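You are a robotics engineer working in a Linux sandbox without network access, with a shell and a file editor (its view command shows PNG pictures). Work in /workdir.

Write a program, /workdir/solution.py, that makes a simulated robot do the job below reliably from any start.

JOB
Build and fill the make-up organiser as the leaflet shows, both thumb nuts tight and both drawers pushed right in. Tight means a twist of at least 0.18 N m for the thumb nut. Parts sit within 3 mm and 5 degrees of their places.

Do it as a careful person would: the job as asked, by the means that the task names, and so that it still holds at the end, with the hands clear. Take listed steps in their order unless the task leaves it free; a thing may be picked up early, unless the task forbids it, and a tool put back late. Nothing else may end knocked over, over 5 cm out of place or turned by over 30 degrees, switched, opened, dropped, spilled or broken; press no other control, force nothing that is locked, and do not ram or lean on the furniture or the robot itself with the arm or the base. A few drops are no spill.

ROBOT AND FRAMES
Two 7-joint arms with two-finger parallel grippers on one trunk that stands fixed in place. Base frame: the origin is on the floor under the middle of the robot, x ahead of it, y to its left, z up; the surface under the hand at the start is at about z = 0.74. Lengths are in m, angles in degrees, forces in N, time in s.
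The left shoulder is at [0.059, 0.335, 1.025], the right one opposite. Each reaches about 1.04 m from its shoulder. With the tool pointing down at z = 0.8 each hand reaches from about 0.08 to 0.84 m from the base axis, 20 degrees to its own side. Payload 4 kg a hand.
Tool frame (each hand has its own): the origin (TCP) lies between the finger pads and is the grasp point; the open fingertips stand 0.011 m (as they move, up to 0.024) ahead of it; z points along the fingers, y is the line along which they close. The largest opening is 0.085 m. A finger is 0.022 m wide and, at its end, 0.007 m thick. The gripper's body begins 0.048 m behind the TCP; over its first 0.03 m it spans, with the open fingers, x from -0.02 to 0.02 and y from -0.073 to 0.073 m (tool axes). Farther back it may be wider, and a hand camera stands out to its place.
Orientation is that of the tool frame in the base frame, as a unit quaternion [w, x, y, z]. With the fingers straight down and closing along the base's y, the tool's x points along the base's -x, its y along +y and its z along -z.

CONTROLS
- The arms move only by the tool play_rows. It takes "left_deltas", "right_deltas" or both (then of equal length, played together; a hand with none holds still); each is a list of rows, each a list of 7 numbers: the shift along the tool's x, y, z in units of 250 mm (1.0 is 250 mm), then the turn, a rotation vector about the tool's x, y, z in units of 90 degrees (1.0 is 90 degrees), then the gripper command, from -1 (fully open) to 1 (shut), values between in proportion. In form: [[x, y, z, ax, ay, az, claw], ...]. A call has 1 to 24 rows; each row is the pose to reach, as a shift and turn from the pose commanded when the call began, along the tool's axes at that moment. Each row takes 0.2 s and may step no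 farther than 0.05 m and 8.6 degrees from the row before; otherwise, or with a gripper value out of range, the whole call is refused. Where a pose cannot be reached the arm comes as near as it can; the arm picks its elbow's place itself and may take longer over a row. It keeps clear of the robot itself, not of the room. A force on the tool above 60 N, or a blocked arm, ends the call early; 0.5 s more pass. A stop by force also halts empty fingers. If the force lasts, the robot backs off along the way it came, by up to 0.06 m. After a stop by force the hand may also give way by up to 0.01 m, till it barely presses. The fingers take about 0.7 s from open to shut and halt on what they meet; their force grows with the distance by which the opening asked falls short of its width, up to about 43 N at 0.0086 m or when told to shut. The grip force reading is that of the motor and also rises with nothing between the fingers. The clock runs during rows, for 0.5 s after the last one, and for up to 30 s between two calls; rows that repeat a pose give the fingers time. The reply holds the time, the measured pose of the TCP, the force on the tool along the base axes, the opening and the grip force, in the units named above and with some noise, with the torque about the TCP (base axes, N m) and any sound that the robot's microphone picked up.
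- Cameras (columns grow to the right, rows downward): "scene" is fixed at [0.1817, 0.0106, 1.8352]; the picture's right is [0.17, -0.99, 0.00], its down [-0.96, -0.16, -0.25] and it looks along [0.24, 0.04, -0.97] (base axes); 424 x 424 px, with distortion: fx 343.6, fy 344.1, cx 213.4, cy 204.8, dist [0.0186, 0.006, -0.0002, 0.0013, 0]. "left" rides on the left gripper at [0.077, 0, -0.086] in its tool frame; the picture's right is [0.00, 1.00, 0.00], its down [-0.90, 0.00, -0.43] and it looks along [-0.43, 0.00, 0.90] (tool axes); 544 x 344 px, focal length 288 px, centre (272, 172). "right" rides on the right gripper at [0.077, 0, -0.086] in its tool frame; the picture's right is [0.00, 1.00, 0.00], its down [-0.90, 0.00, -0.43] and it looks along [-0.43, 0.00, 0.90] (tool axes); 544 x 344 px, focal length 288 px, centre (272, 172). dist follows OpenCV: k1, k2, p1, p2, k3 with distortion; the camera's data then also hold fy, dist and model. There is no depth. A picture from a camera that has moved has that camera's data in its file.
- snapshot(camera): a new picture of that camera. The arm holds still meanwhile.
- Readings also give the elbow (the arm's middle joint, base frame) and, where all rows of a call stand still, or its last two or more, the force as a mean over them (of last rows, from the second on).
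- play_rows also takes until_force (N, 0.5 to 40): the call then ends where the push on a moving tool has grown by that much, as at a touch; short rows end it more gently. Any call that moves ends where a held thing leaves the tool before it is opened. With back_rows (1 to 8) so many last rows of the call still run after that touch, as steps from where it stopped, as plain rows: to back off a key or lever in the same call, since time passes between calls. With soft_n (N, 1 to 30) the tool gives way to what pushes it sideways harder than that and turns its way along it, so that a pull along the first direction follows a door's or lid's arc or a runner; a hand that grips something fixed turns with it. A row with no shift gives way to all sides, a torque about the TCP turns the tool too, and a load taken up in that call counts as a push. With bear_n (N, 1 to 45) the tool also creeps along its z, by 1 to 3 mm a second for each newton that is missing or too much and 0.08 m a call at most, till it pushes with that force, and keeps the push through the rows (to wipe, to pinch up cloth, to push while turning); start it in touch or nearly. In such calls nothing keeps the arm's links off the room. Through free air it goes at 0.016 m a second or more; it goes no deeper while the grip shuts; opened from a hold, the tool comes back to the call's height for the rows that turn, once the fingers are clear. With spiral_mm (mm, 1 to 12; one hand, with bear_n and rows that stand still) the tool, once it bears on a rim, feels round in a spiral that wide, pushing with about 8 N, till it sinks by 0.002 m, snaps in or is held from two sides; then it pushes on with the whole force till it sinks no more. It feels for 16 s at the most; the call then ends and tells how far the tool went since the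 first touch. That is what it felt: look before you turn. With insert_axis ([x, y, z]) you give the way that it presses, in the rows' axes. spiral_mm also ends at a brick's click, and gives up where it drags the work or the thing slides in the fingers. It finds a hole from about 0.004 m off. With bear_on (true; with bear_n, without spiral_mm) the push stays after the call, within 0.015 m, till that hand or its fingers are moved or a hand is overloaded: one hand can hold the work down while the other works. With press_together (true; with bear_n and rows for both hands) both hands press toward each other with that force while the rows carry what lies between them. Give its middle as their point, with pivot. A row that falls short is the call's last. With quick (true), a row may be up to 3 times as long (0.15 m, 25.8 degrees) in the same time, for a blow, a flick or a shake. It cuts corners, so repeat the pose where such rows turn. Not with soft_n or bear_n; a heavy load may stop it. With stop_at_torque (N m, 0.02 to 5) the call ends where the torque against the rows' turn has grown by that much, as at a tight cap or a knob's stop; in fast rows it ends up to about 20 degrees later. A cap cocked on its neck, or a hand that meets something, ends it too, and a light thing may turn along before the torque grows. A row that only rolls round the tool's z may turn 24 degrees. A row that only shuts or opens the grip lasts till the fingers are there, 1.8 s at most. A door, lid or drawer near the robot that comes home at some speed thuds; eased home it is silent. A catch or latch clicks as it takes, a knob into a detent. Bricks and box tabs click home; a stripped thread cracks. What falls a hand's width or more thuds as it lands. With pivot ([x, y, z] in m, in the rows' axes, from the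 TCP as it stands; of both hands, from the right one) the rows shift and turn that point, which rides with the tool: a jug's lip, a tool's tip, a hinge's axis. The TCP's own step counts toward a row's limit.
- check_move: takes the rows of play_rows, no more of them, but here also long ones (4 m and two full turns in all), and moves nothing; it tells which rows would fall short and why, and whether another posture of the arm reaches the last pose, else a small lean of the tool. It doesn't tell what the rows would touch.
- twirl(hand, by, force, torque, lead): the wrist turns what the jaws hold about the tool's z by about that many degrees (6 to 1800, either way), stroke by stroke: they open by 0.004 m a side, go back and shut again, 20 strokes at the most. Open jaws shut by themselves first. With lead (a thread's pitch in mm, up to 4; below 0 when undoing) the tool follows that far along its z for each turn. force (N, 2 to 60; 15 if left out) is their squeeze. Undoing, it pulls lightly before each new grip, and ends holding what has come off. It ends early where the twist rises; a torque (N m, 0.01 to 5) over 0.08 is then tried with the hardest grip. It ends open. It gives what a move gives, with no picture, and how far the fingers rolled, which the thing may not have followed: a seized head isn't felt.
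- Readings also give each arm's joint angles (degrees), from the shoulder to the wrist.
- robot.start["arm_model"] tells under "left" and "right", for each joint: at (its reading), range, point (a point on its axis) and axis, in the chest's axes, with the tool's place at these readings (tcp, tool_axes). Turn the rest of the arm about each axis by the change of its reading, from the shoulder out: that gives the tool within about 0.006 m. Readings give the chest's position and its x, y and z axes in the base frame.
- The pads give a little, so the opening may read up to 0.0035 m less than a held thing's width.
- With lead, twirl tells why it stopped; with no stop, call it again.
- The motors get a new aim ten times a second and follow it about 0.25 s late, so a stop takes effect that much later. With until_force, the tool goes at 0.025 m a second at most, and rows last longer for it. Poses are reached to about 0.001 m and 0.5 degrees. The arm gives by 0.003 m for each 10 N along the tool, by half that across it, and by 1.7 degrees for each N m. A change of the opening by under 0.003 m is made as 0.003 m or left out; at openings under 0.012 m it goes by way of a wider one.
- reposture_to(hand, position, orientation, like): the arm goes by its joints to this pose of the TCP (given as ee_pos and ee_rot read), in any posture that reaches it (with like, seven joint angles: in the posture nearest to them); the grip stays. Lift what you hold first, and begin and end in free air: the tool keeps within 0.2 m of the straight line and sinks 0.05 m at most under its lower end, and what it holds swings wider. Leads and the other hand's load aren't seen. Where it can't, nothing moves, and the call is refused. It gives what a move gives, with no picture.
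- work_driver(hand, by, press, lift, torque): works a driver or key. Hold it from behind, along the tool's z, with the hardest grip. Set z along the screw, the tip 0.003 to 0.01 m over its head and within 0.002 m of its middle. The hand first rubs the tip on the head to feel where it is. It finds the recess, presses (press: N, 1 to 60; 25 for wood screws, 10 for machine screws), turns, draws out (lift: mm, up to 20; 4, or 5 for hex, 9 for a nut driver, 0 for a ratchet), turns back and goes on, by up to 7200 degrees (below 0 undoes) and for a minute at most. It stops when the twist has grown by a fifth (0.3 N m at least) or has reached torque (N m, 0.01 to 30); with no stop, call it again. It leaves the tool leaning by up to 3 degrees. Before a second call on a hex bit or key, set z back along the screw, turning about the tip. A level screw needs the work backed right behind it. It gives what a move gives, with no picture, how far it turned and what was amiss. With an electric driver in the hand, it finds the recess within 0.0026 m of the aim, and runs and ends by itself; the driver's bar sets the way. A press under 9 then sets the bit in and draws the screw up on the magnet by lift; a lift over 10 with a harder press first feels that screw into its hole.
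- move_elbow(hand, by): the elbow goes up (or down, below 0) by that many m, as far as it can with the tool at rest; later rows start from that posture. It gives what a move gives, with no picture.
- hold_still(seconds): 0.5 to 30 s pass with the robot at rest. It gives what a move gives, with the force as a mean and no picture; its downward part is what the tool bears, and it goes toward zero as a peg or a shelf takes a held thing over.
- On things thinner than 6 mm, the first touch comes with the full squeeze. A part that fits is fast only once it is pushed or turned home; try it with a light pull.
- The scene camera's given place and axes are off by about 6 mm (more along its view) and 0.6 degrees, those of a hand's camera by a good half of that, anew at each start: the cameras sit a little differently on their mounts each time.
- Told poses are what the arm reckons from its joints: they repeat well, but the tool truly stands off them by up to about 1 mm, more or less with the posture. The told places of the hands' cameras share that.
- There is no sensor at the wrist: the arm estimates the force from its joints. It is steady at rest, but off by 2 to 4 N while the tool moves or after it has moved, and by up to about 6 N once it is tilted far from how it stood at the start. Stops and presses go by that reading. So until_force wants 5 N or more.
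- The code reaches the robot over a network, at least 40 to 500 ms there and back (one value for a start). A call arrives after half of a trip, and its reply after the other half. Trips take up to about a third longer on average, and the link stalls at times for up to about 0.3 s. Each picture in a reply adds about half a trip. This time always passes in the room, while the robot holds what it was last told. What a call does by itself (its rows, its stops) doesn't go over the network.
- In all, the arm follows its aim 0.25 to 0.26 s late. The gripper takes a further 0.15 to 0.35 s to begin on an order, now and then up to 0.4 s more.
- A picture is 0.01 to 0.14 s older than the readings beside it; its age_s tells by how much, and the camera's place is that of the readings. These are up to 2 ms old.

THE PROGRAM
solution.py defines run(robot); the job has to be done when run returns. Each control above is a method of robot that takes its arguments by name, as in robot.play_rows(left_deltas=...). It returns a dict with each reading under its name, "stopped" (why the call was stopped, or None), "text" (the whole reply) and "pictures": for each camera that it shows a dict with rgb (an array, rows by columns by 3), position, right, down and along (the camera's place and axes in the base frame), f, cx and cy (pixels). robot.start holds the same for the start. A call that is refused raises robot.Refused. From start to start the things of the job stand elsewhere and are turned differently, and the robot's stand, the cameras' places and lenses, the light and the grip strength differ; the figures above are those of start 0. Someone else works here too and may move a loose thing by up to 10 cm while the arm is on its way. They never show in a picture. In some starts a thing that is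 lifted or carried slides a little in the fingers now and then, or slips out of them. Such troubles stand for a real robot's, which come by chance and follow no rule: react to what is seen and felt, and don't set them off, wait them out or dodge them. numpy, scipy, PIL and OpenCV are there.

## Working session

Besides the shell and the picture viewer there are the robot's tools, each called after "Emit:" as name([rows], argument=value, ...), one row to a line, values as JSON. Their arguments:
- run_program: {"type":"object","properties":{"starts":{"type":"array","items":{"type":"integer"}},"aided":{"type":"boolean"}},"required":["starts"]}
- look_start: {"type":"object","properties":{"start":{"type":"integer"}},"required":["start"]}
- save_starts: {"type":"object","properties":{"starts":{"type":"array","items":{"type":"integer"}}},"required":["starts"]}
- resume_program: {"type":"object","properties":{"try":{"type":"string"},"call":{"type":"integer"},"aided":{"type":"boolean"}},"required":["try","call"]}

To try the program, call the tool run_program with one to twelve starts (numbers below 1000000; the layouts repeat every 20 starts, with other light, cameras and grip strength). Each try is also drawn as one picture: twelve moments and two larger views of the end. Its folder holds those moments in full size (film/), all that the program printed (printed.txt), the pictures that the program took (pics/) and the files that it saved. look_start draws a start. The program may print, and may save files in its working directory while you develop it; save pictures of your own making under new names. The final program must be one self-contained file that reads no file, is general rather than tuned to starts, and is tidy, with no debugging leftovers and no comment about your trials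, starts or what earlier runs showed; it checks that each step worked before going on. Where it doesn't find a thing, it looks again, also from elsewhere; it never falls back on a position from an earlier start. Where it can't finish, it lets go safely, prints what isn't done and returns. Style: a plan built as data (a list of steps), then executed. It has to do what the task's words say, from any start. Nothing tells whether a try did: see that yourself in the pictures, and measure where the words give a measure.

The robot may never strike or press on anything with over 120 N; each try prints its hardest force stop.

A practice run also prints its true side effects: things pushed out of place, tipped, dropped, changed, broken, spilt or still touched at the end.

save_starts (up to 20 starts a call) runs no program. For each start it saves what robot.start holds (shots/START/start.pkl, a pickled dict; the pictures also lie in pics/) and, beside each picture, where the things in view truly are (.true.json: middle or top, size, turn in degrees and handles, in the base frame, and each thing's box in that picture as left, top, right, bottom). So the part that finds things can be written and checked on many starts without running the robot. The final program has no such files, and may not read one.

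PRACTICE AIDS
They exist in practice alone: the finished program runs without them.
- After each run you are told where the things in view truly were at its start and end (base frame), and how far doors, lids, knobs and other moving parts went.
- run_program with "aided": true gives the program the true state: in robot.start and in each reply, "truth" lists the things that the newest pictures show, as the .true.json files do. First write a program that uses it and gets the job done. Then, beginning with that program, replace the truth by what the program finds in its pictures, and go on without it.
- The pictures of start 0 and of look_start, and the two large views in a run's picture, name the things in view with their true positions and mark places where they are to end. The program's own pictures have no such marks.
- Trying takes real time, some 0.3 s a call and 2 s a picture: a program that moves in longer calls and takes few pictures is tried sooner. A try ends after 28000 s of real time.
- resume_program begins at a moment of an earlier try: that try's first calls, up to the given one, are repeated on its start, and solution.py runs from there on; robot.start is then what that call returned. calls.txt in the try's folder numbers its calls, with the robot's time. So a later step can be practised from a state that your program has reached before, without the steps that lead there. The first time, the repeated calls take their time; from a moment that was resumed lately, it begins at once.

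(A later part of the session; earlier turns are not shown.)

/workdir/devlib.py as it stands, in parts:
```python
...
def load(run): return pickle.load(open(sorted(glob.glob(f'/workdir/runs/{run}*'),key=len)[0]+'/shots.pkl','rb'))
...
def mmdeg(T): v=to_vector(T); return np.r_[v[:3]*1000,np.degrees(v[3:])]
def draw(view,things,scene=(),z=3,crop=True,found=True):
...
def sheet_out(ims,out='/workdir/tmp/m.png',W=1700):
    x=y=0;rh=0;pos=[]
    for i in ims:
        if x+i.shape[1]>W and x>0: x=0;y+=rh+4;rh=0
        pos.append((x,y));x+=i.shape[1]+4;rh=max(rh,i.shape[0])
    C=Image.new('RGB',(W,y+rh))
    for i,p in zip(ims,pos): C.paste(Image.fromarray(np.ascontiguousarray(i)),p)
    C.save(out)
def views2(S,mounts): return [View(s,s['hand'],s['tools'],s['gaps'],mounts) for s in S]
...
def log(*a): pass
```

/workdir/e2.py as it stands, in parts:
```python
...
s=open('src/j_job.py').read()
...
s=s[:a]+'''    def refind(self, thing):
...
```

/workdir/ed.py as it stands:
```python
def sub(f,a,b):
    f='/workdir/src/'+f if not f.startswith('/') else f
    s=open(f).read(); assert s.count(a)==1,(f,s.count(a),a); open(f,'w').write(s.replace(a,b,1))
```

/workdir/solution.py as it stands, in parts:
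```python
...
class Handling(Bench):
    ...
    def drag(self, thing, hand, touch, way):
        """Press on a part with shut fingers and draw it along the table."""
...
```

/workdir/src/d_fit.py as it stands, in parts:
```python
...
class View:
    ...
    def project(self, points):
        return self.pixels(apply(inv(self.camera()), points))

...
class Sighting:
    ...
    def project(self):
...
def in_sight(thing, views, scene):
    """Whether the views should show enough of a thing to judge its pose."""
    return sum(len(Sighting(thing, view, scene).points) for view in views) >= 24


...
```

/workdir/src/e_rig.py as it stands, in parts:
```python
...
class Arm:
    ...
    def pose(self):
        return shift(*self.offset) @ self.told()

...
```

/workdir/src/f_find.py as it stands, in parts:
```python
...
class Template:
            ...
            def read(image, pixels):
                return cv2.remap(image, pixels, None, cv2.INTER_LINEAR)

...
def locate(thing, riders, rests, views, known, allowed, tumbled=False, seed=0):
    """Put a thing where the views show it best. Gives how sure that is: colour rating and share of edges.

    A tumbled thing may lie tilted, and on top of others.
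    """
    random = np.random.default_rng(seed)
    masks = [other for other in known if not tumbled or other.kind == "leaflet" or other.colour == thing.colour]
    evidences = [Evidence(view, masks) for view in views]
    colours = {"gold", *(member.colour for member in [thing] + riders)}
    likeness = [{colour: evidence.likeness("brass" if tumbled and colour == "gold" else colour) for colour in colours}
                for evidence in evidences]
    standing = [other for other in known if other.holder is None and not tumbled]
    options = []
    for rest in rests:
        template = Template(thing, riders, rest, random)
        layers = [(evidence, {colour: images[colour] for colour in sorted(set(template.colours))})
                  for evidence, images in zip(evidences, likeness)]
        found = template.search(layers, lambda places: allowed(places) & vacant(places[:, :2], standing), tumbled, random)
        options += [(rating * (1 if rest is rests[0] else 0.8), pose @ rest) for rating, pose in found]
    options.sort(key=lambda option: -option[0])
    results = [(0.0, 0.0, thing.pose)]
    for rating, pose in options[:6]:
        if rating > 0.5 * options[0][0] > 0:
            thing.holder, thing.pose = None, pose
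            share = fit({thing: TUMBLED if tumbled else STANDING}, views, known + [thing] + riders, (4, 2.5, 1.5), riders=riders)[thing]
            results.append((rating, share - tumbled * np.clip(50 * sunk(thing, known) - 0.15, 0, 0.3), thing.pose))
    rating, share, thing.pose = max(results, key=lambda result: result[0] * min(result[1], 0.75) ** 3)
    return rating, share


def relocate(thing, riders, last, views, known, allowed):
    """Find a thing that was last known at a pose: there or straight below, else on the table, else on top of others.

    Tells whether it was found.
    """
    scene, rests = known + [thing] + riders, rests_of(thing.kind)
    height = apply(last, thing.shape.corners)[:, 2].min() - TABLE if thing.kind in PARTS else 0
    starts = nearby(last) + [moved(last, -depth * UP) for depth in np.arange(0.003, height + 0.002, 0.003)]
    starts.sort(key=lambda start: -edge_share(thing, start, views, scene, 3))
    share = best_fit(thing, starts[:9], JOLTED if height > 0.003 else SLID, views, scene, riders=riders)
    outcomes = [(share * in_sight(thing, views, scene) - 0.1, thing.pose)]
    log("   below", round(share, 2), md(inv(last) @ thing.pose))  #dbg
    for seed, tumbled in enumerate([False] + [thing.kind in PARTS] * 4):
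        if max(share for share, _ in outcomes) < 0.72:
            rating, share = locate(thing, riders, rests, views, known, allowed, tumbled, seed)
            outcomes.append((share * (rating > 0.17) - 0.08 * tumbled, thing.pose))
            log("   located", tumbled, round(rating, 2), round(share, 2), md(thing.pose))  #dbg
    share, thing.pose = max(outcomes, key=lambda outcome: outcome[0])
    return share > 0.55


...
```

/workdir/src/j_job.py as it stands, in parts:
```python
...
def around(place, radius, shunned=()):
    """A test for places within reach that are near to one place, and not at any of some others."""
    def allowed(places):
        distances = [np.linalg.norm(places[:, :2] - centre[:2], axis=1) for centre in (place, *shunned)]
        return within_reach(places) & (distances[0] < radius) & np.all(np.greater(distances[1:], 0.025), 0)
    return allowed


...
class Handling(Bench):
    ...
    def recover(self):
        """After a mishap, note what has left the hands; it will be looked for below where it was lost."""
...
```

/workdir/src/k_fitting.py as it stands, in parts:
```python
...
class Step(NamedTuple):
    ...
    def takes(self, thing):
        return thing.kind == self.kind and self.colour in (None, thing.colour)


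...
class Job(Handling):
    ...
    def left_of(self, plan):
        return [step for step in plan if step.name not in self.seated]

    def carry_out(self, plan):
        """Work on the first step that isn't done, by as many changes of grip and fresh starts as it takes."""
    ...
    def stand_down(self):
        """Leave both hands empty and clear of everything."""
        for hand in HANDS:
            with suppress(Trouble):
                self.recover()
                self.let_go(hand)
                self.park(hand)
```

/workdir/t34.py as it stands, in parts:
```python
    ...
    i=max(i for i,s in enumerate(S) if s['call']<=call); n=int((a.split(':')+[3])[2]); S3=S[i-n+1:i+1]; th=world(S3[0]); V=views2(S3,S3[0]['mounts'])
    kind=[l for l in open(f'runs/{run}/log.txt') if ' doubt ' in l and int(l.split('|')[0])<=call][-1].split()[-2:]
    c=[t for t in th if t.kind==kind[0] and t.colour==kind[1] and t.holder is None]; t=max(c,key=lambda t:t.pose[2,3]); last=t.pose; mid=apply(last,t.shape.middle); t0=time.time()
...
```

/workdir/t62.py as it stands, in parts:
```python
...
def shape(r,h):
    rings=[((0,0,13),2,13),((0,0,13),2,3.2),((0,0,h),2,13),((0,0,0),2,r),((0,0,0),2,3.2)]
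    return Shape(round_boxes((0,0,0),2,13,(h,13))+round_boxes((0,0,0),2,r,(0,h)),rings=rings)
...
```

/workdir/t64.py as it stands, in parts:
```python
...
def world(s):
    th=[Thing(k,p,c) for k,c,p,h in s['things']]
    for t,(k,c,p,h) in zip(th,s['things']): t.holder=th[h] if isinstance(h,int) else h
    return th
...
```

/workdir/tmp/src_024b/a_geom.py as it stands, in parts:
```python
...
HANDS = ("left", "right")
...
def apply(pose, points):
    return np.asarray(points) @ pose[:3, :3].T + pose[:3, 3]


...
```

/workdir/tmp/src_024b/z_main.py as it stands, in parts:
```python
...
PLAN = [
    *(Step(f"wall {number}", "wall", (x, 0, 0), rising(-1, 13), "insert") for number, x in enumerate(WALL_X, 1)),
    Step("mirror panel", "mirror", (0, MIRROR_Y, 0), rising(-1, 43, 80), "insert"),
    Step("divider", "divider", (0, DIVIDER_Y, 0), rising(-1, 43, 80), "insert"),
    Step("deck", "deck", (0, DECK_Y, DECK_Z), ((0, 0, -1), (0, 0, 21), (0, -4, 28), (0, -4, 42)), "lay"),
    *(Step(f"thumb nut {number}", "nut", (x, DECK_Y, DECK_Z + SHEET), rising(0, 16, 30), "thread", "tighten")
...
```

```bash
cd /workdir && wc -l solution.py src/*.py | tail -13 && grep -c "def dragging\|def examine\|def is_upturned\|def drag(" solution.py && cat exp_main.py && cat mk.py && ls runs | tail -3
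```

```text
  2783 solution.py
    94 src/a_geom.py
    62 src/b_arm.py
   301 src/c_shapes.py
   265 src/d_fit.py
   165 src/e_rig.py
   310 src/f_find.py
   147 src/g_grips.py
   358 src/h_plan.py
   506 src/j_job.py
   470 src/k_fitting.py
    41 src/z_main.py
  5502 total
4
def make_job(robot):
    state = pickle.loads(zlib.decompress(base64.b64decode(STATE)))
    if state: robot.start.update(state['model'])
    DEV['model'] = {k: robot.start[k] for k in ('arm_model', 'chest position')}
    job = DEV['job'] = Job(robot)
    if state:
        DEV['calls'] = state['call']
        job.things += [Thing(k, p, c) for k, c, p, h in state['things']]
        for t, (k, c, p, h) in zip(job.things, state['things']): t.holder = job.things[h] if isinstance(h, int) else h
        job.base = job.things[0]; job.planner.level = job.base.pose[2, 3] - .016; job.rig.mounts.update(state['mounts'])
        for h, (o, aim, claw) in state['arms'].items(): a = job.arms[h]; a.offset, a.aim, a.claw = o, aim, claw
        e = state['extra']; job.planner.area = e['area']; job.seated = {k: Fitting(job, 'left', p, job.things[i], inv(at(*p.seat)) @ job.things[i].pose) for k, i in e['seated'].items() for p in PLAN if p.name == k}; job.strays = [job.things[i] for i in e.get('strays', []) if i is not None]
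        if 'doubted' in e: job.holds = {h: Hold(Grip(*g), p) for h, (g, p, s) in e['holds'].items()}; job.doubted = [job.things[i] for i in e['doubted']]
        if e.get('fitting'):
            h, n, i, sym, cams = e['fitting']; job.fitting = Fitting(job, h, next(s for s in PLAN if s.name == n), job.things[i], sym); job.fitting.cameras = cams
        job.origins = {job.things[i]: p for i, p in e.get('origins', {}).items() if i is not None}
    return job
def script(job):
    globals().get('prepare', id)(job)
    job.recover()
    if job.base is None: job.survey(STOCK)
    try:
        job.carry_out(PLAN)
        checkpoint(job, 'end')
    except Trouble as e:
        log(traceback.format_exc()); print(job.left_of(PLAN)[0].name, repr(e))
    job.stand_down()
def run(robot):
    job = make_job(robot)
    try: script(job)
    except Exception as e:
        log(traceback.format_exc()); print(repr(e))
    save()
"""mk.py [experiment.py] [resume=TRY:CALL]  -> solution.py (dev build); mk.py final -> final build"""
import sys,glob,pickle,base64,zlib,re
src=''.join(open(f).read() for f in sorted(glob.glob('/workdir/src/*.py')))
args=sys.argv[1:]
if args==['final']:
    out='\n'.join(l for l in src.split('\n') if not l.rstrip().endswith('#dbg'))
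    out=re.sub(r'\n{3,}(?=    )','\n\n',out)
else:
    out=src+open('/workdir/exp_lib.py').read()
    state=None
    for a in args:
        if a.startswith('resume='):
            run,call=a[7:].split(':'); S=pickle.load(open(sorted(glob.glob(f'/workdir/runs/{run}*'),key=len)[0]+'/states.pkl','rb'))
            state=S[int(call)]; state['call']=int(call); print('resume at',state['tag'])
    out+='STATE = %r\n'%(base64.b64encode(zlib.compress(pickle.dumps(state))).decode())
    out+=open('/workdir/exp_main.py').read()
    for a in args:
        if a.endswith('.py'): out+=open(a).read()
open('/workdir/solution.py','w').write(out); compile(out,'solution.py','exec')
024_start7
024_start8
024_start9
```

```bash
cd /workdir && for r in 024_start2 024_start5 024_start7 024_start10 024_start11 024_start9 024_start4 024_start6 024_start1 024_start3 024_start8; do echo "== $r: $(grep -E '!! DROP' runs/$r/log.txt | sed -E 's/\| !! DROP / /; s/ \[.*//' | tr '\n' ';') :: troubles $(grep -E 'checkpoint trouble' runs/$r/log.txt | cut -d'|' -f1 | head -14 | tr '\n' ' ')"; done
```

```text
== 024_start2: 282 deck;486 drawer;570 cup;721 lipstick; :: troubles 283 301 313 323 334 345 355 366 377 389 399 410 487 571 
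== 024_start5: 175 wall;413 deck; :: troubles 176 190 200 212 222 233 243 254 264 275 285 296 417 441 
== 024_start7: 341 nut;557 drawer;639 drawer;740 cup; :: troubles 344 408 420 431 442 453 464 475 486 497 508 519 530 558 
== 024_start10: 179 wall; :: troubles 180 194 204 214 225 235 245 256 266 276 287 297 309 320 
== 024_start11: 321 nut;400 nut;564 drawer;808 cup;874 cup; :: troubles 322 401 420 441 453 482 493 501 506 518 528 538 565 655 
== 024_start9: 91 wall;378 nut;461 nut;659 drawer;802 cup;936 cup;1029 lipstick; :: troubles 92 379 464 480 491 501 511 521 532 542 552 562 573 583 
== 024_start4: 147 wall;343 nut;743 nut;1102 drawer;1183 cup;1247 cup; :: troubles 149 344 377 463 496 529 562 595 628 661 694 727 746 761 
== 024_start6: 348 nut;489 nut;735 cup; :: troubles 349 408 427 492 508 519 529 540 551 561 571 582 592 603 
== 024_start1: 327 nut;624 drawer;789 cup; :: troubles 330 428 461 494 521 524 527 529 532 534 537 627 791 
== 024_start3: 245 divider;367 nut; :: troubles 246 368 444 455 458 461 464 467 470 473 475 478 532 562 
== 024_start8: 331 nut;617 nut;1006 drawer;1136 drawer;1248 cup; :: troubles 334 430 463 496 529 562 618 694 727 760 793 826 859 892 
```

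```bash
cd /workdir && export OMP_NUM_THREADS=1; for r in 1 3 4 6 7 8 9 11; do grep -E "refind nut" runs/024_start$r/log.txt | head -3 | sed -E "s/^/$r:/; s/moved.*//; s/ +/ /g"; done
```

```text
1:344| refind nut [ 619.21 -105.22 739.99 0. -0. -13.85] 
3:383| refind nut [529.07 186.65 739.99 0. -0. 111.39] 
4:357| refind nut [ 440.86 337.35 818.15 -165.39 -63.26 -7.89] 
4:761| refind nut [526.48 -81.64 759.69 43.81 -60.48 102.85] 
4:817| refind nut [ 241.25 -591.05 752.22 60.03 -82.04 -82.04] 
6:365| refind nut [ 704.43 -250.37 739.99 -0. 0. 78.52] 
6:508| refind nut [ 730.89 -119.54 765.09 -72.58 72.84 56.86] 
6:519| refind nut [ 729.98 -119.88 756.44 -39.22 48.09 80.62] 
7:359| refind nut [ 528.29 -270.37 740. -0. 0. 3.84] 
7:420| refind nut [ 527.43 -270.94 740.1 0. 0. 3.84] 
7:431| refind nut [ 527.52 -270.89 740.17 0. -0. 3.84] 
8:347| refind nut [ 562.6 156.84 818.89 -31.45 -172.48 3.79] 
8:633| refind nut [ 509.11 -470.15 739.99 -0. 0. -81.84] 
9:395| refind nut [ 295.41 -143.54 740. 0. 0. 73.42] 
9:480| refind nut [ 615.44 -135.93 740.26 50.27 -74.54 49.79] 
9:491| refind nut [ 615.18 -134.65 737.91 50.6 -74.38 50.15] 
11:337| refind nut [252.86 -8.01 740. 0. 0. 88.67] 
11:416| refind nut [ 508.85 -235.14 740. -0. -0. 68.28] 
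11:432| refind nut [ 509.28 -231.61 740. 0. -0. 91.27] 
```

```bash
cd /workdir && export OMP_NUM_THREADS=1; cat > t68.py <<'E'
"""t68.py RUN:CALL[:N]  redo a refind (N views ending at CALL), quiet"""
from t64 import *
import devlib; devlib.log=lambda *a: None; devlib.md=mmdeg
ims=[]
for a in sys.argv[1:]:
    run,call=a.split(':')[:2]; run='024_start'+run if len(run)<3 else run; call=int(call); S=load(run)
    i=max(i for i,s in enumerate(S) if s['call']<=call); n=int((a.split(':')+[3])[2]); S3=S[i-n+1:i+1]; th=world(S3[0]); V=views2(S3,S3[0]['mounts'])
    kind=[l for l in open(f'runs/{run}/log.txt') if ' doubt ' in l and int(l.split('|')[0])<=call][-1].split()[-2:]
    c=[t for t in th if t.kind==kind[0] and t.colour==kind[1] and t.holder is None]; t=max(c,key=lambda t:t.pose[2,3]); last=t.pose; mid=apply(last,t.shape.middle); t0=time.time()
    ok=relocate(t,[],last,V,[o for o in th if o is not t],around(mid,.3))
    print(a,kind[0],ok,np.round(mmdeg(t.pose)[:3]),np.round(t.pose[:3,2],2),round(time.time()-t0),flush=True)
    for v in V[:3]:
        c0=v.project(apply(t.pose,t.shape.middle)); z=3; R=int(t.shape.radius*288/.3)+14; x,y=(c0*z).astype(int)
        im=draw(v,[t],th,z=z,crop=False)[::-1,::-1][max(y-R*z,0):max(y+R*z,4),max(x-R*z,0):max(x+R*z,4)]
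        if im.size: ims.append(im)
pickle.dump(ims,open('tmp/ims_%s.pkl'%sys.argv[1].replace(':','_'),'wb'))
E
(python t68.py 4:761 6:508 11:416 4:357 > tmp/o1 2>&1 & python t68.py 9:480 8:347 7:359 1:344 > tmp/o2 2>&1; wait); cat tmp/o1 tmp/o2; python - <<'E'
from devlib import *
sheet_out(pickle.load(open('tmp/ims_4_761.pkl','rb'))+pickle.load(open('tmp/ims_9_480.pkl','rb')),W=1270)
E
```

```text
4:761 nut True [ 239. -150.  759.] [ 0.62 -0.78  0.13] 10
6:508 nut True [ 507. -263.  758.] [ 0.48 -0.5   0.72] 11
11:416 nut True [ 511. -226.  754.] [-0.7  -0.71 -0.03] 5
4:357 nut True [442. 338. 801.] [-0.03 -0.06  1.  ] 4
9:480 nut False [ 450. -108.  884.] [0. 0. 1.] 11
8:347 nut True [562. 156. 801.] [0.03 0.03 1.  ] 5
7:359 nut True [ 528. -270.  740.] [0. 0. 1.] 2
1:344 nut True [ 619. -105.  740.] [-0.  0.  1.] 2
```

View /workdir/tmp/m.png

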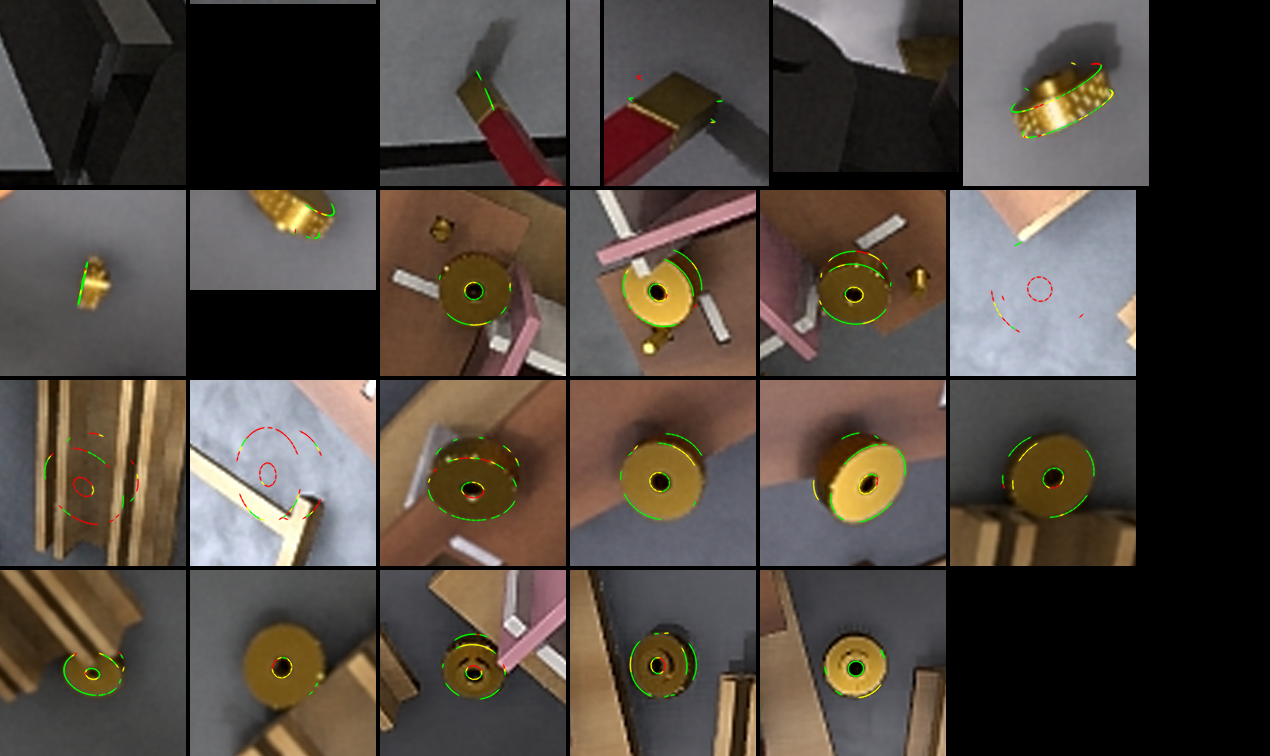

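```bash
cd /workdir && export OMP_NUM_THREADS=1; python - <<'E'
from ed import sub
sub('f_find.py','''    masks = [other for other in known if not tumbled or other.kind == "leaflet" or other.colour == thing.colour]
''','''    masks = [other for other in known if not tumbled or other.kind in ("leaflet", "lipstick") or other.colour == thing.colour]
''')
sub('f_find.py','''            outcomes.append((share * (rating > 0.17) - 0.08 * tumbled, thing.pose))''','''            outcomes.append((share * (rating > 0.17 and in_sight(thing, views, scene)) - 0.08 * tumbled, thing.pose))''')
E
(python t68.py 4:761 6:508 11:416 > tmp/o1 2>&1 & python t68.py 9:480 2:300 5:440 > tmp/o2 2>&1; wait); cat tmp/o1 tmp/o2; python - <<'E'
from devlib import *
sheet_out(pickle.load(open('tmp/ims_4_761.pkl','rb'))+pickle.load(open('tmp/ims_9_480.pkl','rb'))[:3]+[cv2.resize(i,None,fx=.5,fy=.5,interpolation=cv2.INTER_AREA) for i in pickle.load(open('tmp/ims_9_480.pkl','rb'))[3:]],W=1600)
E
grep -E "refind deck|located|below" runs/024_start2/log.txt | head -8 | cut -c1-130
```

```text
4:761 nut True [442. -80. 757.] [-0.24  0.82  0.52] 3
6:508 nut False [680. -28. 752.] [ 0.01 -0.01  1.  ] 11
11:416 nut True [ 511. -226.  754.] [-0.7  -0.71 -0.04] 10
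9:480 nut False [ 450. -108.  884.] [0. 0. 1.] 11
2:300 deck True [367. 102. 751.] [0. 0. 1.] 3
5:440 deck True [587. 244. 913.] [ 0.91  0.36 -0.23] 3
296|    below 0.26 [ 1.28  2.41  1.71  2.7   0.02 -0.52]
296|    located False 0.52 0.73 [366.84 101.55 750.98   0.     0.    87.96]
296|    refind deck [366.84 101.55 750.98   0.     0.    87.96] moved [ -29.71  -60.57 -149.41   -0.06   -0.27  178.39]
313|    below 0.92 [-0.85  2.54 -3.67 16.09  0.02 -0.03]
313|    refind deck [364.27 100.8  747.32  12.77  12.37  87.3 ] moved [-0.85  2.54 -3.67 16.09  0.02 -0.03]
323|    below 0.95 [-0.04  0.36 -0.01  0.01  0.    0.04]
323|    refind deck [363.92 100.77 747.41  12.79  12.37  87.34] moved [-0.04  0.36 -0.01  0.01  0.    0.04]
334|    below 0.95 [-0.05 -0.1   0.03  0.01 -0.02 -0.09]
```

View /workdir/tmp/m.png

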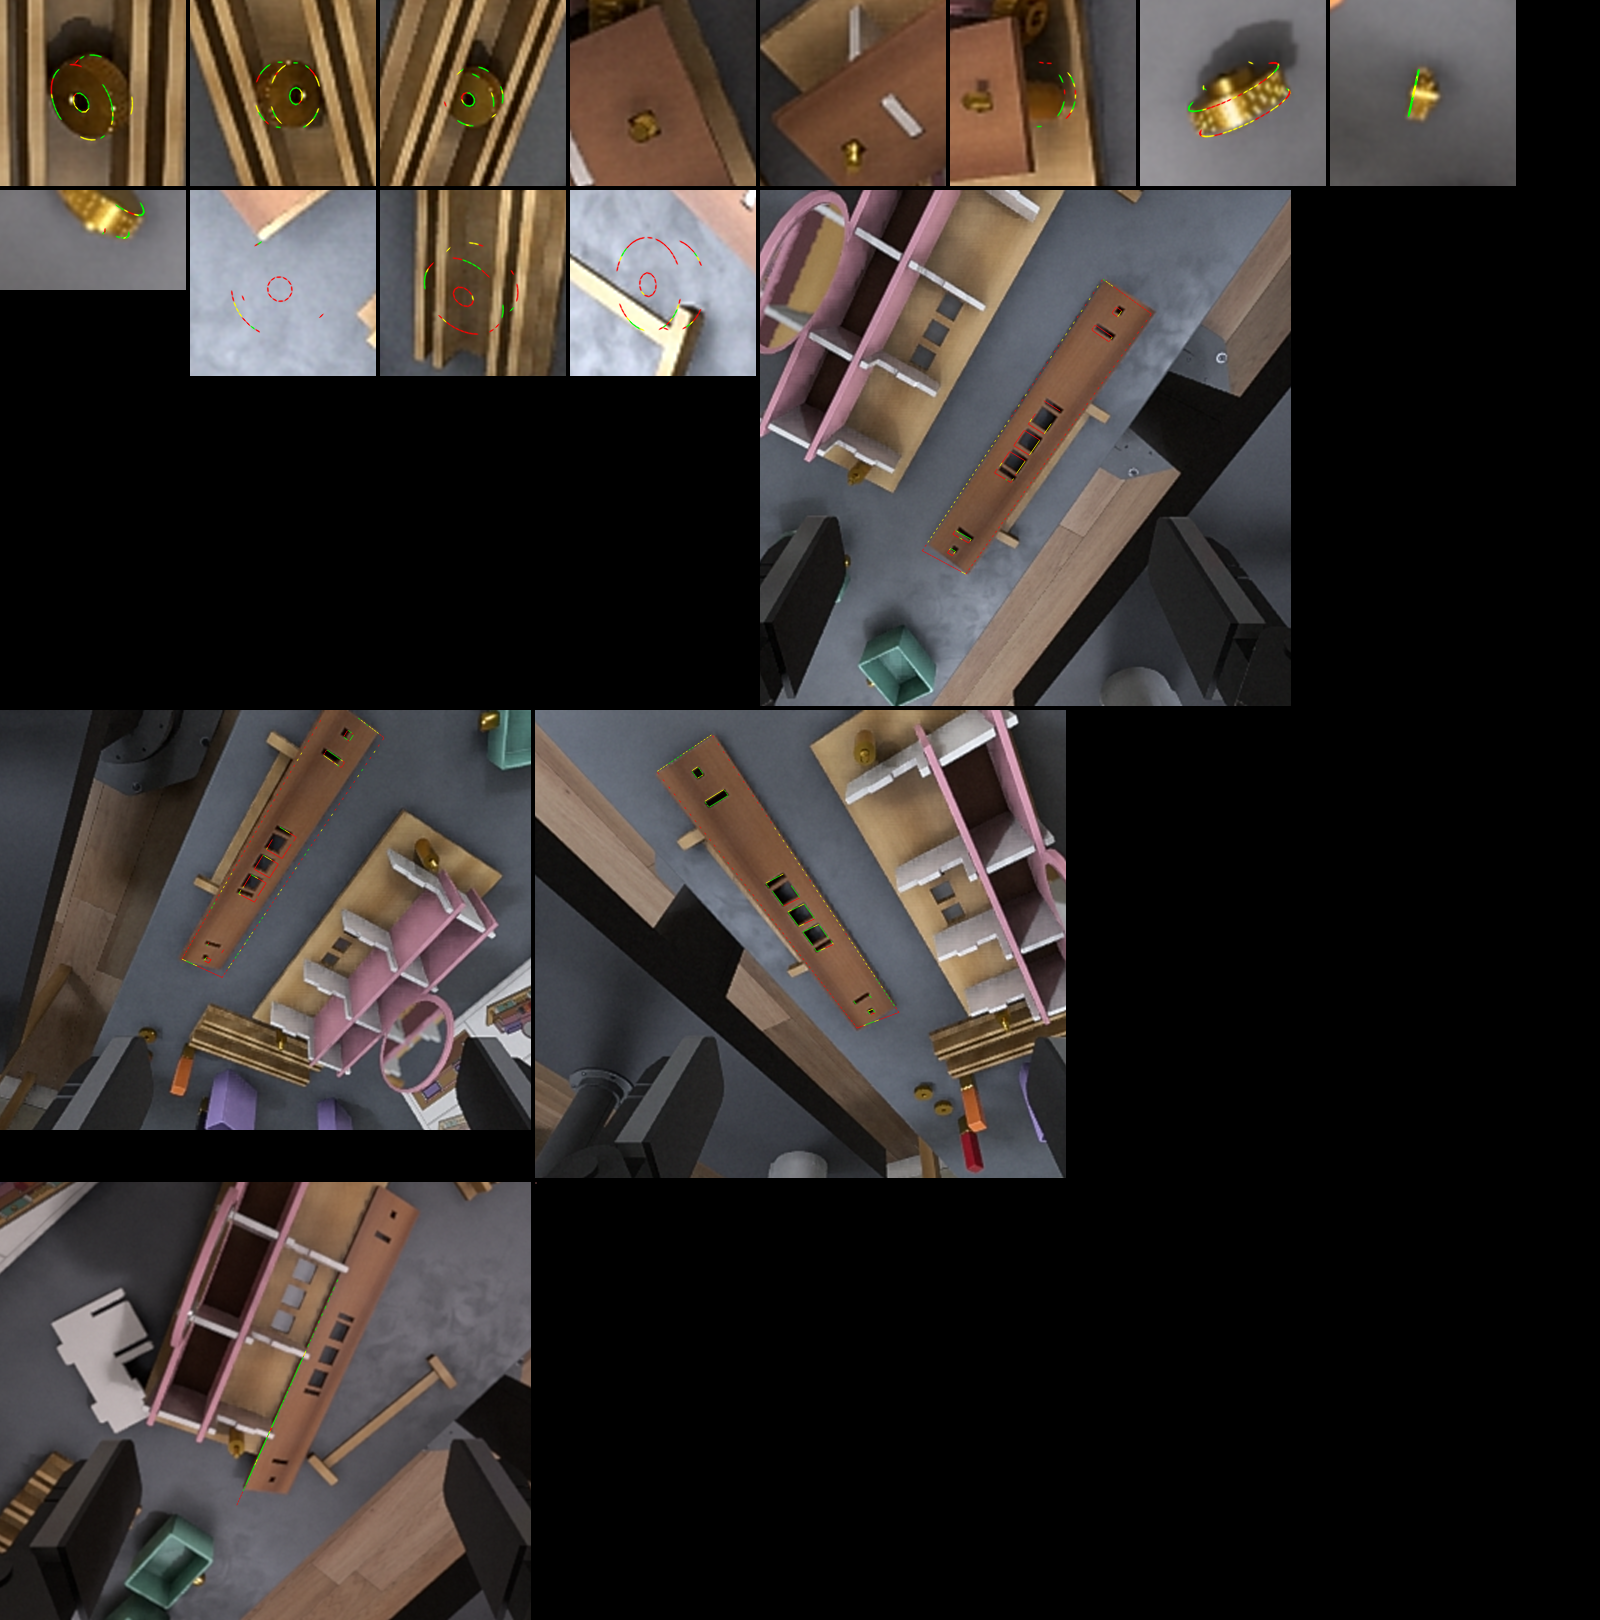

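```bash
cd /workdir && python - <<'E'
s=open('mk.py').read()
s=s.replace("    state=None\n","    state=[]\n").replace("state=S[int(call)]; state['call']=int(call); print('resume at',state['tag'])","state.append(S[int(call)]); state[-1]['call']=int(call); print('resume at',state[-1]['tag'])")
open('mk.py','w').write(s)
s=open('exp_main.py').read()
s=s.replace("    if state: robot.start.update(state['model'])","    state = min(state, key=lambda s: sum(np.linalg.norm(s['arms'][h][1][:3, 3] - robot.start[h + '_ee_pos']) for h in HANDS)) if state else None\n    if state: robot.start.update(state['model'])")
open('exp_main.py','w').write(s)
open('x8.py','w').write('''
EFFORT = 30
def script(job):
    job.recover()
    last = globals().get('pick_step', lambda job: job.left_of(PLAN)[0])(job)
    try: job.carry_out([s for s in PLAN if s.name in job.seated] + [last]); print('done', last.name)
    except Trouble as e: log('!! FAILED', e); print(last.name, repr(e))
    job.stand_down()
def pick_step(job):
    t = job.doubted[0] if job.doubted else job.strays[-1]
    return next(s for s in job.left_of(PLAN) if s.takes(t))
''')
E
python mk.py x8.py resume=024_start2:313 resume=024_start7:420 resume=024_start5:190; grep -n "^31[0-4]\b" runs/024_start2/calls.txt | cut -c1-150
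```

```text
resume at trouble
resume at trouble
resume at trouble
310:310 502.5 s play_rows
311:311 506.1 s play_rows
312:312 507.1 s hold_still
313:313 507.2 s snapshot
314:314 517.4 s play_rows
```

Emit:
resume_program(try="024_start2", call=313)

```text
start 2: the program ran to its end; ended at 1262 s after 337 calls; force stops 0; side effects: none; picture: runs/025_start2/film.png
truly, at the start (base frame, m): organiser base middle [0.532, 0.052, 0.777], turned -90.0 degrees; stepped wall panel middle [0.631, 0.476, 0.789], turned -81.0 degrees; stepped wall panel middle [0.637, 0.435, 0.789], turned -81.0 degrees; stepped wall panel middle [0.644, 0.393, 0.789], turned -81.0 degrees; stepped wall panel middle [0.65, 0.352, 0.789], turned -81.0 degrees; slotted divider middle [0.5, -0.153, 0.785], turned -180.0 degrees; mirror panel middle [0.5, -0.197, 0.837], turned -180.0 degrees; deck board middle [0.335, 0.126, 0.753], turned -89.0 degrees; small drawer middle [0.496, 0.343, 0.759], turned -49.0 degrees; brush cup middle [0.702, -0.27, 0.789], turned -32.0 degrees; small drawer middle [0.357, 0.433, 0.759], turned 150.0 degrees; brush cup middle [0.514, -0.288, 0.789], turned -27.0 degrees; lipstick middle [0.367, -0.343, 0.781], turned -64.0 degrees; lipstick middle [0.41, -0.241, 0.781], turned -86.0 degrees; lipstick middle [0.489, -0.359, 0.781], turned -86.0 degrees; thumb nut middle [0.343, -0.238, 0.746], turned -25.0 degrees
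truly, at the end (base frame, m): organiser base middle [0.529, 0.05, 0.777], turned -91.0 degrees; stepped wall panel middle [0.618, 0.176, 0.823], turned -92.0 degrees; stepped wall panel middle [0.615, 0.09, 0.823], turned -92.0 degrees; stepped wall panel middle [0.612, 0.004, 0.823], turned -92.0 degrees; stepped wall panel middle [0.609, -0.082, 0.823], turned -92.0 degrees; slotted divider middle [0.623, 0.047, 0.817], turned 88.0 degrees; mirror panel middle [0.677, 0.045, 0.784], turned -92.0 degrees; deck board middle [0.542, -0.58, 0.768], turned 180.0 degrees; small drawer middle [0.496, 0.343, 0.759], turned -49.0 degrees; brush cup middle [0.702, -0.27, 0.789], turned -32.0 degrees; small drawer middle [0.357, 0.433, 0.759], turned 150.0 degrees; brush cup middle [0.514, -0.288, 0.789], turned -27.0 degrees; lipstick middle [0.367, -0.343, 0.781], turned -64.0 degrees; lipstick middle [0.41, -0.241, 0.781], turned -86.0 degrees; lipstick middle [0.489, -0.359, 0.781], turned -86.0 degrees; thumb nut middle [0.343, -0.238, 0.746], turned -25.0 degrees
deck Trouble('there is no way to bring a deck to its place')
```

```bash
cd /workdir && cut -c1-170 runs/025_start2/log.txt | grep -v "stops so far" | head -70
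```

```text
313| == checkpoint deck clock 507.2 real 202
323|    below 0.96 [-0.07  0.59 -0.03  0.01 -0.    0.01]
329|    note move_elbow left None ['left hand out of reach, approached as far as the arm can: row 1']
331|    below 0.95 [-0.14 -0.48  0.4   0.02 -0.    0.01]
331|    examined True [364.24 100.54 747.82  13.3   12.88  87.28]
331|    refind deck [364.24 100.54 747.82  13.3   12.88  87.28] moved [-0.26  0.16  0.48  0.67  0.01  0.03]
333|    doubt deck cherry
334|    note play_rows left stopped in row 20 (left hand): the force on the tool changed by as much as was asked; the commanded pose now lies on the row's line, as far al
335|    drag left deck [0.05 0.02 0.  ] [-16.31 -44.54  -7.74  -0.36   0.     0.  ] [-3.0, 1.3, 6.5]
348|    below 0.18 [-11.28   9.37  -0.1   -0.     0.    -0.06]
348|    located False 0.49 0.82 [365.13 100.91 750.99  -0.     0.    88.07]
355|    below 0.94 [-0.35  1.39 -3.26 16.56  0.02 -0.01]
355|    examined True [363.74 100.62 747.76  13.23  12.86  87.4 ]
355|    refind deck [363.74 100.62 747.76  13.23  12.86  87.4 ] moved [-18.7   47.57   7.76  16.69   0.06   0.11]
358|    doubt deck cherry
359|    note play_rows left stopped in row 19 (left hand): the force on the tool changed by as much as was asked; the commanded pose now lies on the row's line, as far al
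360|    drag left deck [0.05 0.02 0.  ] [-47.11  11.74  12.58   0.19   0.    -0.  ] [-4.8, 0.6, 7.1]
372|    below 0.16 [-4.61  8.44 -0.2  -0.    0.   -0.12]
372|    located False 0.54 0.77 [366.99 101.78 750.98  -0.    -0.   -91.86]
378|    note move_elbow left None ['left hand out of reach, approached as far as the arm can: row 1']
380|    below 0.99 [  1.04  -3.04  -2.93 -16.44   0.04  -0.09]
380|    examined True [363.95 100.84 748.   -12.93  13.43 -91.23]
380|    refind deck [363.95 100.84 748.   -12.93  13.43 -91.23] moved [-18.44  46.9    8.    -0.05 -26.17 178.06]
382|    doubt deck cherry
383|    note play_rows left stopped in row 19 (left hand): the force on the tool changed by as much as was asked; the commanded pose now lies on the row's line, as far al
384|    drag left deck [0.05 0.02 0.  ] [-45.73  11.78  12.9    0.3    0.15  -0.21] [-6.1, 0.4, 9.2]
396|    below 0.15 [ 2.14 -8.64 -0.22  0.    0.   -0.14]
396|    located False 0.52 0.72 [367.05 101.71 750.98  -0.    -0.   -91.88]
402|    note move_elbow left None ['left hand out of reach, approached as far as the arm can: row 1']
404|    below 0.99 [  1.08  -3.03  -2.86 -16.4    0.02  -0.1 ]
404|    examined True [364.04 100.74 748.04 -12.94  13.39 -91.27]
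404|    refind deck [364.04 100.74 748.04 -12.94  13.39 -91.27] moved [ 18.78 -47.01   8.04 -16.7    0.    -0.03]
406|    doubt deck cherry
407|    note play_rows left stopped in row 19 (left hand): the force on the tool changed by as much as was asked; the commanded pose now lies on the row's line, as far al
408|    drag left deck [0.05 0.02 0.  ] [-46.05  11.62  12.25   0.19  -0.02   0.11] [-4.9, 1.0, 7.2]
420|    below 0.18 [ 3.33 -6.82 -1.14  0.01  0.    0.06]
420|    located False 0.53 0.75 [367.02 101.9  750.98  -0.    -0.   -91.87]
426|    note move_elbow left None ['left hand out of reach, approached as far as the arm can: row 1']
428|    below 0.99 [  1.04  -3.15  -2.96 -16.37   0.01  -0.12]
428|    examined True [363.86 100.97 747.96 -12.92  13.37 -91.27]
428|    refind deck [363.86 100.97 747.96 -12.92  13.37 -91.27] moved [ 18.49 -47.26   7.96 -16.67   0.    -0.  ]
430|    doubt deck cherry
431|    note play_rows left stopped in row 19 (left hand): the force on the tool changed by as much as was asked; the commanded pose now lies on the row's line, as far al
432|    drag left deck [0.05 0.02 0.  ] [-47.06  11.75  12.68  -0.15  -0.09  -0.13] [-4.6, 1.3, 7.7]
444|    below 0.17 [-2.33 -7.08 -1.07  0.01 -0.01 -0.07]
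444|    located False 0.53 0.77 [366.63 101.97 750.98  -0.    -0.   -91.84]
450|    note move_elbow left None ['left hand out of reach, approached as far as the arm can: row 1']
452|    below 0.98 [  1.29  -2.9   -2.95 -16.36   0.03  -0.11]
452|    examined True [363.74 100.78 747.94 -12.9   13.37 -91.25]
452|    refind deck [363.74 100.78 747.94 -12.9   13.37 -91.25] moved [ 18.91 -47.2    7.94 -16.66   0.01   0.02]
454|    doubt deck cherry
455|    note play_rows left stopped in row 19 (left hand): the force on the tool changed by as much as was asked; the commanded pose now lies on the row's line, as far al
456|    drag left deck [0.05 0.02 0.  ] [-46.16  11.28  12.44   0.08   0.     0.  ] [-4.4, -0.2, 8.2]
468|    below 0.17 [ 5.35 -7.06 -0.95  0.01  0.   -0.04]
468|    located False 0.52 0.74 [366.78 101.92 750.98  -0.     0.    88.14]
474|    note move_elbow left None ['left hand out of reach, approached as far as the arm can: row 1']
476|    below 0.98 [-1.15  3.02 -2.87 16.28 -0.01 -0.12]
476|    examined True [363.68 100.83 748.19  13.17  12.72  87.35]
476|    refind deck [363.68 100.83 748.19  13.17  12.72  87.35] moved [ 18.65 -47.15   8.19   0.01  25.94 178.1 ]
482|    refit deck 0.98 [-0.67  0.37 -0.19 -0.   -0.02 -0.02]
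486|    refit deck 1.0 [-0.29 -0.13 -0.01 -0.   -0.03 -0.03]
487|    grasp right deck err [-0.65 -0.35  0.52  0.03  0.15  0.11] gap 0.056 56 [-155.      2.95   13.51  165.      0.      0.  ]
490|    measure deck 1 1.0 held [-0.45 -0.09  0.68 -0.07  0.18 -0.38] 0.056
490| == checkpoint held deck clock 899.5 real 425
495|    base 0.93 [ 0.25  0.61 -0.29 -0.    0.02 -0.15]
495|    measure deck 2 0.98 held [-0.31 -0.02  0.49  0.09 -0.18 -0.53] 0.056
496|    advance [ 0. -4. 42.]  [ 0.33 -3.91 41.91 -0.26 -0.21  0.11] [-3.0, -0.2, -1.4]
499|    base 0.92 [-0.16 -0.1   0.04 -0.04  0.01 -0.03]
499|    measure deck 2 0.95 held [-0.21 -0.    0.25  0.15 -0.17 -0.5 ] 0.056
500|    advance [ 0.01 -4.5  27.5 ]  [ 0.02 -3.74 27.53  0.08  0.61  0.08] [-2.6, -1.0, -1.5]
```

View /workdir/runs/025_start2/film.png

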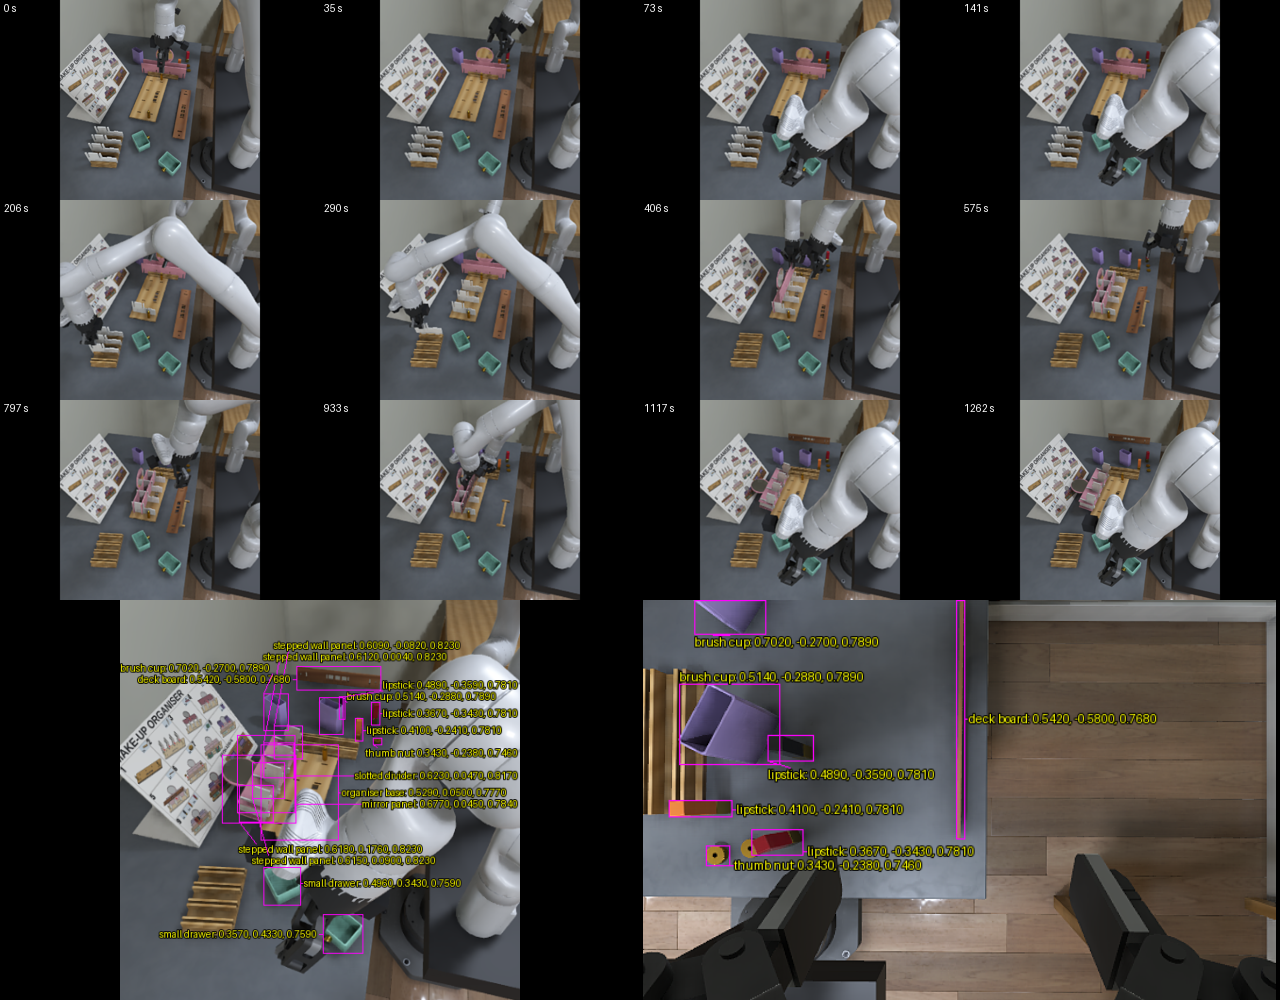

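```bash
cd /workdir && awk -F'|' '$1>=500' runs/025_start2/log.txt | cut -c1-150 | grep -v "stops so far" | head -90
```

```text
500|    advance [ 0.01 -4.5  27.5 ]  [ 0.02 -3.74 27.53  0.08  0.61  0.08] [-2.6, -1.0, -1.5]
503|    base 0.92 [ 0.04 -0.13  0.08 -0.02  0.    0.02]
503|    measure deck 2 0.91 held [-0.3  -0.06  0.54  0.09 -0.13 -0.46] 0.056
504|    advance [ 0.03 -1.5  23.5 ]  [ 0.15 -1.49 23.88  0.09  0.99  0.55] [-3.1, -0.9, 0.5]
507|    base 0.92 [ 0.09  0.03  0.   -0.02  0.   -0.05]
507|    measure deck 2 0.95 held [-0.18 -0.03  0.36  0.1  -0.24 -0.51] 0.056
508|    advance [ 0.09 -1.5  15.  ]  [-0.28 -1.94 14.45 -0.12  1.6   0.74] [-3.5, -0.4, -1.3]
512|    base 0.92 [-0.12  0.08  0.02  0.02 -0.01  0.05]
512|    measure deck 2 0.97 held [-0.41 -0.09  0.62  0.09  0.01 -0.46] 0.056
512|    ends 8.4147754622367 14.109696506792925
513|    note play_rows right stopped in row 4 (right hand): the force on the tool changed by as much as was asked; the commanded pose now lies on the 
513|    advance [ 0.   0.  -1.5] stopped [-0.35 -0.07  5.07 -0.05  0.11 -0.16] [-2.5, 0.2, 0.3]
514|    note play_rows right stopped in row 3 (right hand): it sank and bears again, or is held from two sides; the commanded pose is now the measured
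514|    spiral [-1.15 15.08  3.24  7.25  1.16 -3.72] [-5.8, 0.3, 1.5]
517|    base 0.73 [-0.86 -0.4   0.07 -0.03  0.    0.07]
518|    note play_rows right stopped in row 5 (right hand): the held thing left the tool; the commanded pose is now the measured one ['stopped in row 
520| !! trouble the deck has left the fingers
520| == checkpoint trouble clock 935.9 real 461
521|    doubt deck cherry
534|    below 0.53 [ -3.17  11.06 -80.99   5.23   0.57   2.32]
534|    located False 0.06 0.29 [ 256.65 -119.84  751.     -0.      0.     87.61]
534|    located True 0.12 0.22 [ 295.81 -147.91  778.83  -45.61  -52.8    79.8 ]
534|    located True 0.12 0.81 [243.42 -80.05 798.52 -93.95  95.95 -47.4 ]
534|    located True 0.11 0.4 [ 252.86 -127.32  802.54  -36.27  -51.04   67.96]
534|    located True 0.11 0.72 [287.19 -62.21 785.03  49.15 -48.65 -80.32]
539|    note move_elbow left None ['left hand out of reach, approached as far as the arm can: row 1']
550|    note move_elbow left None ['left hand out of reach, approached as far as the arm can: row 1']
552|    unwind left [-51.5, 9.6, -108.8, 99.9, 29.2, 72.1, 117.0]
556|    note move_elbow left None ['left hand out of reach, approached as far as the arm can: row 1']
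560|    note play_rows right None ['heard: thud, thud']
571|    note move_elbow right None ['right hand out of reach, approached as far as the arm can: row 1']
581|    below 0.6 [ -4.06  11.54 -78.69   8.66   1.37   2.33]
581|    located False 0.16 0.34 [ 541.17 -601.    751.      0.      0.    179.3 ]
581|    located True 0.24 0.72 [ 541.12 -582.74  768.18  -89.94    0.17   -0.45]
581|    located True 0.23 0.72 [ 541.13 -582.77  768.13  -90.      0.24   -0.42]
581|    located True 0.41 0.99 [203.02 506.07 907.58 153.29   2.43  92.97]
588|    below 0.71 [ 1.94 -0.86  0.12  0.04  0.02 -0.92]
588|    located False 0.04 0.23 [242.17 462.38 751.     0.     0.   -19.93]
588|    located True 0.13 0.73 [231.85 507.47 960.75  -1.52 117.29  -0.64]
588|    located True 0.13 0.71 [215.83 505.27 932.36 153.49   1.98  93.09]
588|    located True 0.13 0.72 [ 253.85  508.65 1003.95  152.6    -0.58   92.56]
588|    located True 0.13 0.72 [212.69 510.69 925.08 151.58   4.39  91.71]
588|    examined False [205.39 509.39 907.24 153.     5.87  91.63]
588|    below 0.61 [ -2.74  11.39 -80.78  10.     0.64   2.75]
588|    located False 0.16 0.33 [ 543.66 -600.37  751.     -0.      0.   -179.44]
588|    located True 0.27 0.48 [ 532.41 -574.8   777.81   -0.13   99.41 -148.42]
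588|    located True 0.29 0.72 [ 541.53 -582.71  769.12  -89.97    0.09   -0.45]
588|    located True 0.26 0.65 [ 536.25 -575.44  777.76   67.85   -0.05    0.03]
588|    located True 0.24 0.72 [ 541.64 -583.1   768.75  -90.02    0.1    -0.44]
597|    below 0.78 [-0.27  0.03  1.01 -0.02  0.05  0.03]
597|    located False 0.11 0.4 [ 542.06 -584.28  750.99    0.     -0.     -0.08]
597|    located True 0.25 0.77 [ 541.35 -582.16  768.79    0.33  127.19  126.85]
597|    located True 0.27 0.77 [ 541.35 -582.14  768.75    0.34  127.19  126.85]
597|    located True 0.27 0.75 [ 541.38 -582.19  768.75    0.47  127.34  126.92]
597|    located True 0.27 0.77 [ 541.36 -582.15  768.8   -90.15    0.24   -0.4 ]
597|    examined True [ 541.56 -581.97  768.43    0.43  127.46  126.79]
597|    refind deck [ 541.56 -581.97  768.43    0.43  127.46  126.79] moved [-632.53  -81.54  -63.06   72.29   70.19   75.75]
597|    doubt deck cherry
597| !! trouble there is no way to bring a deck to its place
597| == checkpoint trouble clock 1129.1 real 667
608|    below 0.92 [-0.18  0.07 -0.23 -0.   -0.04 -0.01]
615|    below 0.94 [ 0.33  0.04 -0.09 -0.01  0.01  0.  ]
615|    examined True [ 541.39 -582.29  768.5     0.51  127.36  126.9 ]
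615|    refind deck [ 541.39 -582.29  768.5     0.51  127.36  126.9 ] moved [ 0.17  0.07 -0.32 -0.09 -0.03  0.04]
615|    doubt deck cherry
615| !! trouble there is no way to bring a deck to its place
615| == checkpoint trouble clock 1188.4 real 692
625|    below 0.94 [ 0.24  0.04  0.33  0.01 -0.01 -0.01]
632|    below 0.95 [-0.06  0.08 -0.17  0.01  0.02 -0.01]
632|    examined True [ 541.17 -582.04  768.77    0.36  127.28  126.93]
632|    refind deck [ 541.17 -582.04  768.77    0.36  127.28  126.93] moved [ 0.23  0.27  0.24 -0.05  0.05 -0.09]
632|    doubt deck cherry
632| !! trouble there is no way to bring a deck to its place
632| == checkpoint trouble clock 1219.3 real 711
642|    below 0.92 [ 0.08 -0.04  0.1   0.01 -0.06 -0.  ]
649|    below 0.95 [-0.04 -0.07 -0.12  0.01  0.04  0.  ]
649|    examined True [ 541.14 -582.13  768.53    0.36  127.25  126.95]
649|    refind deck [ 541.14 -582.13  768.53    0.36  127.25  126.95] moved [ 0.03 -0.25 -0.08 -0.02 -0.   -0.  ]
649|    doubt deck cherry
649| !! trouble there is no way to bring a deck to its place
649| == checkpoint trouble clock 1250.1 real 729
649| !! FAILED there is no way to bring a deck to its place
```

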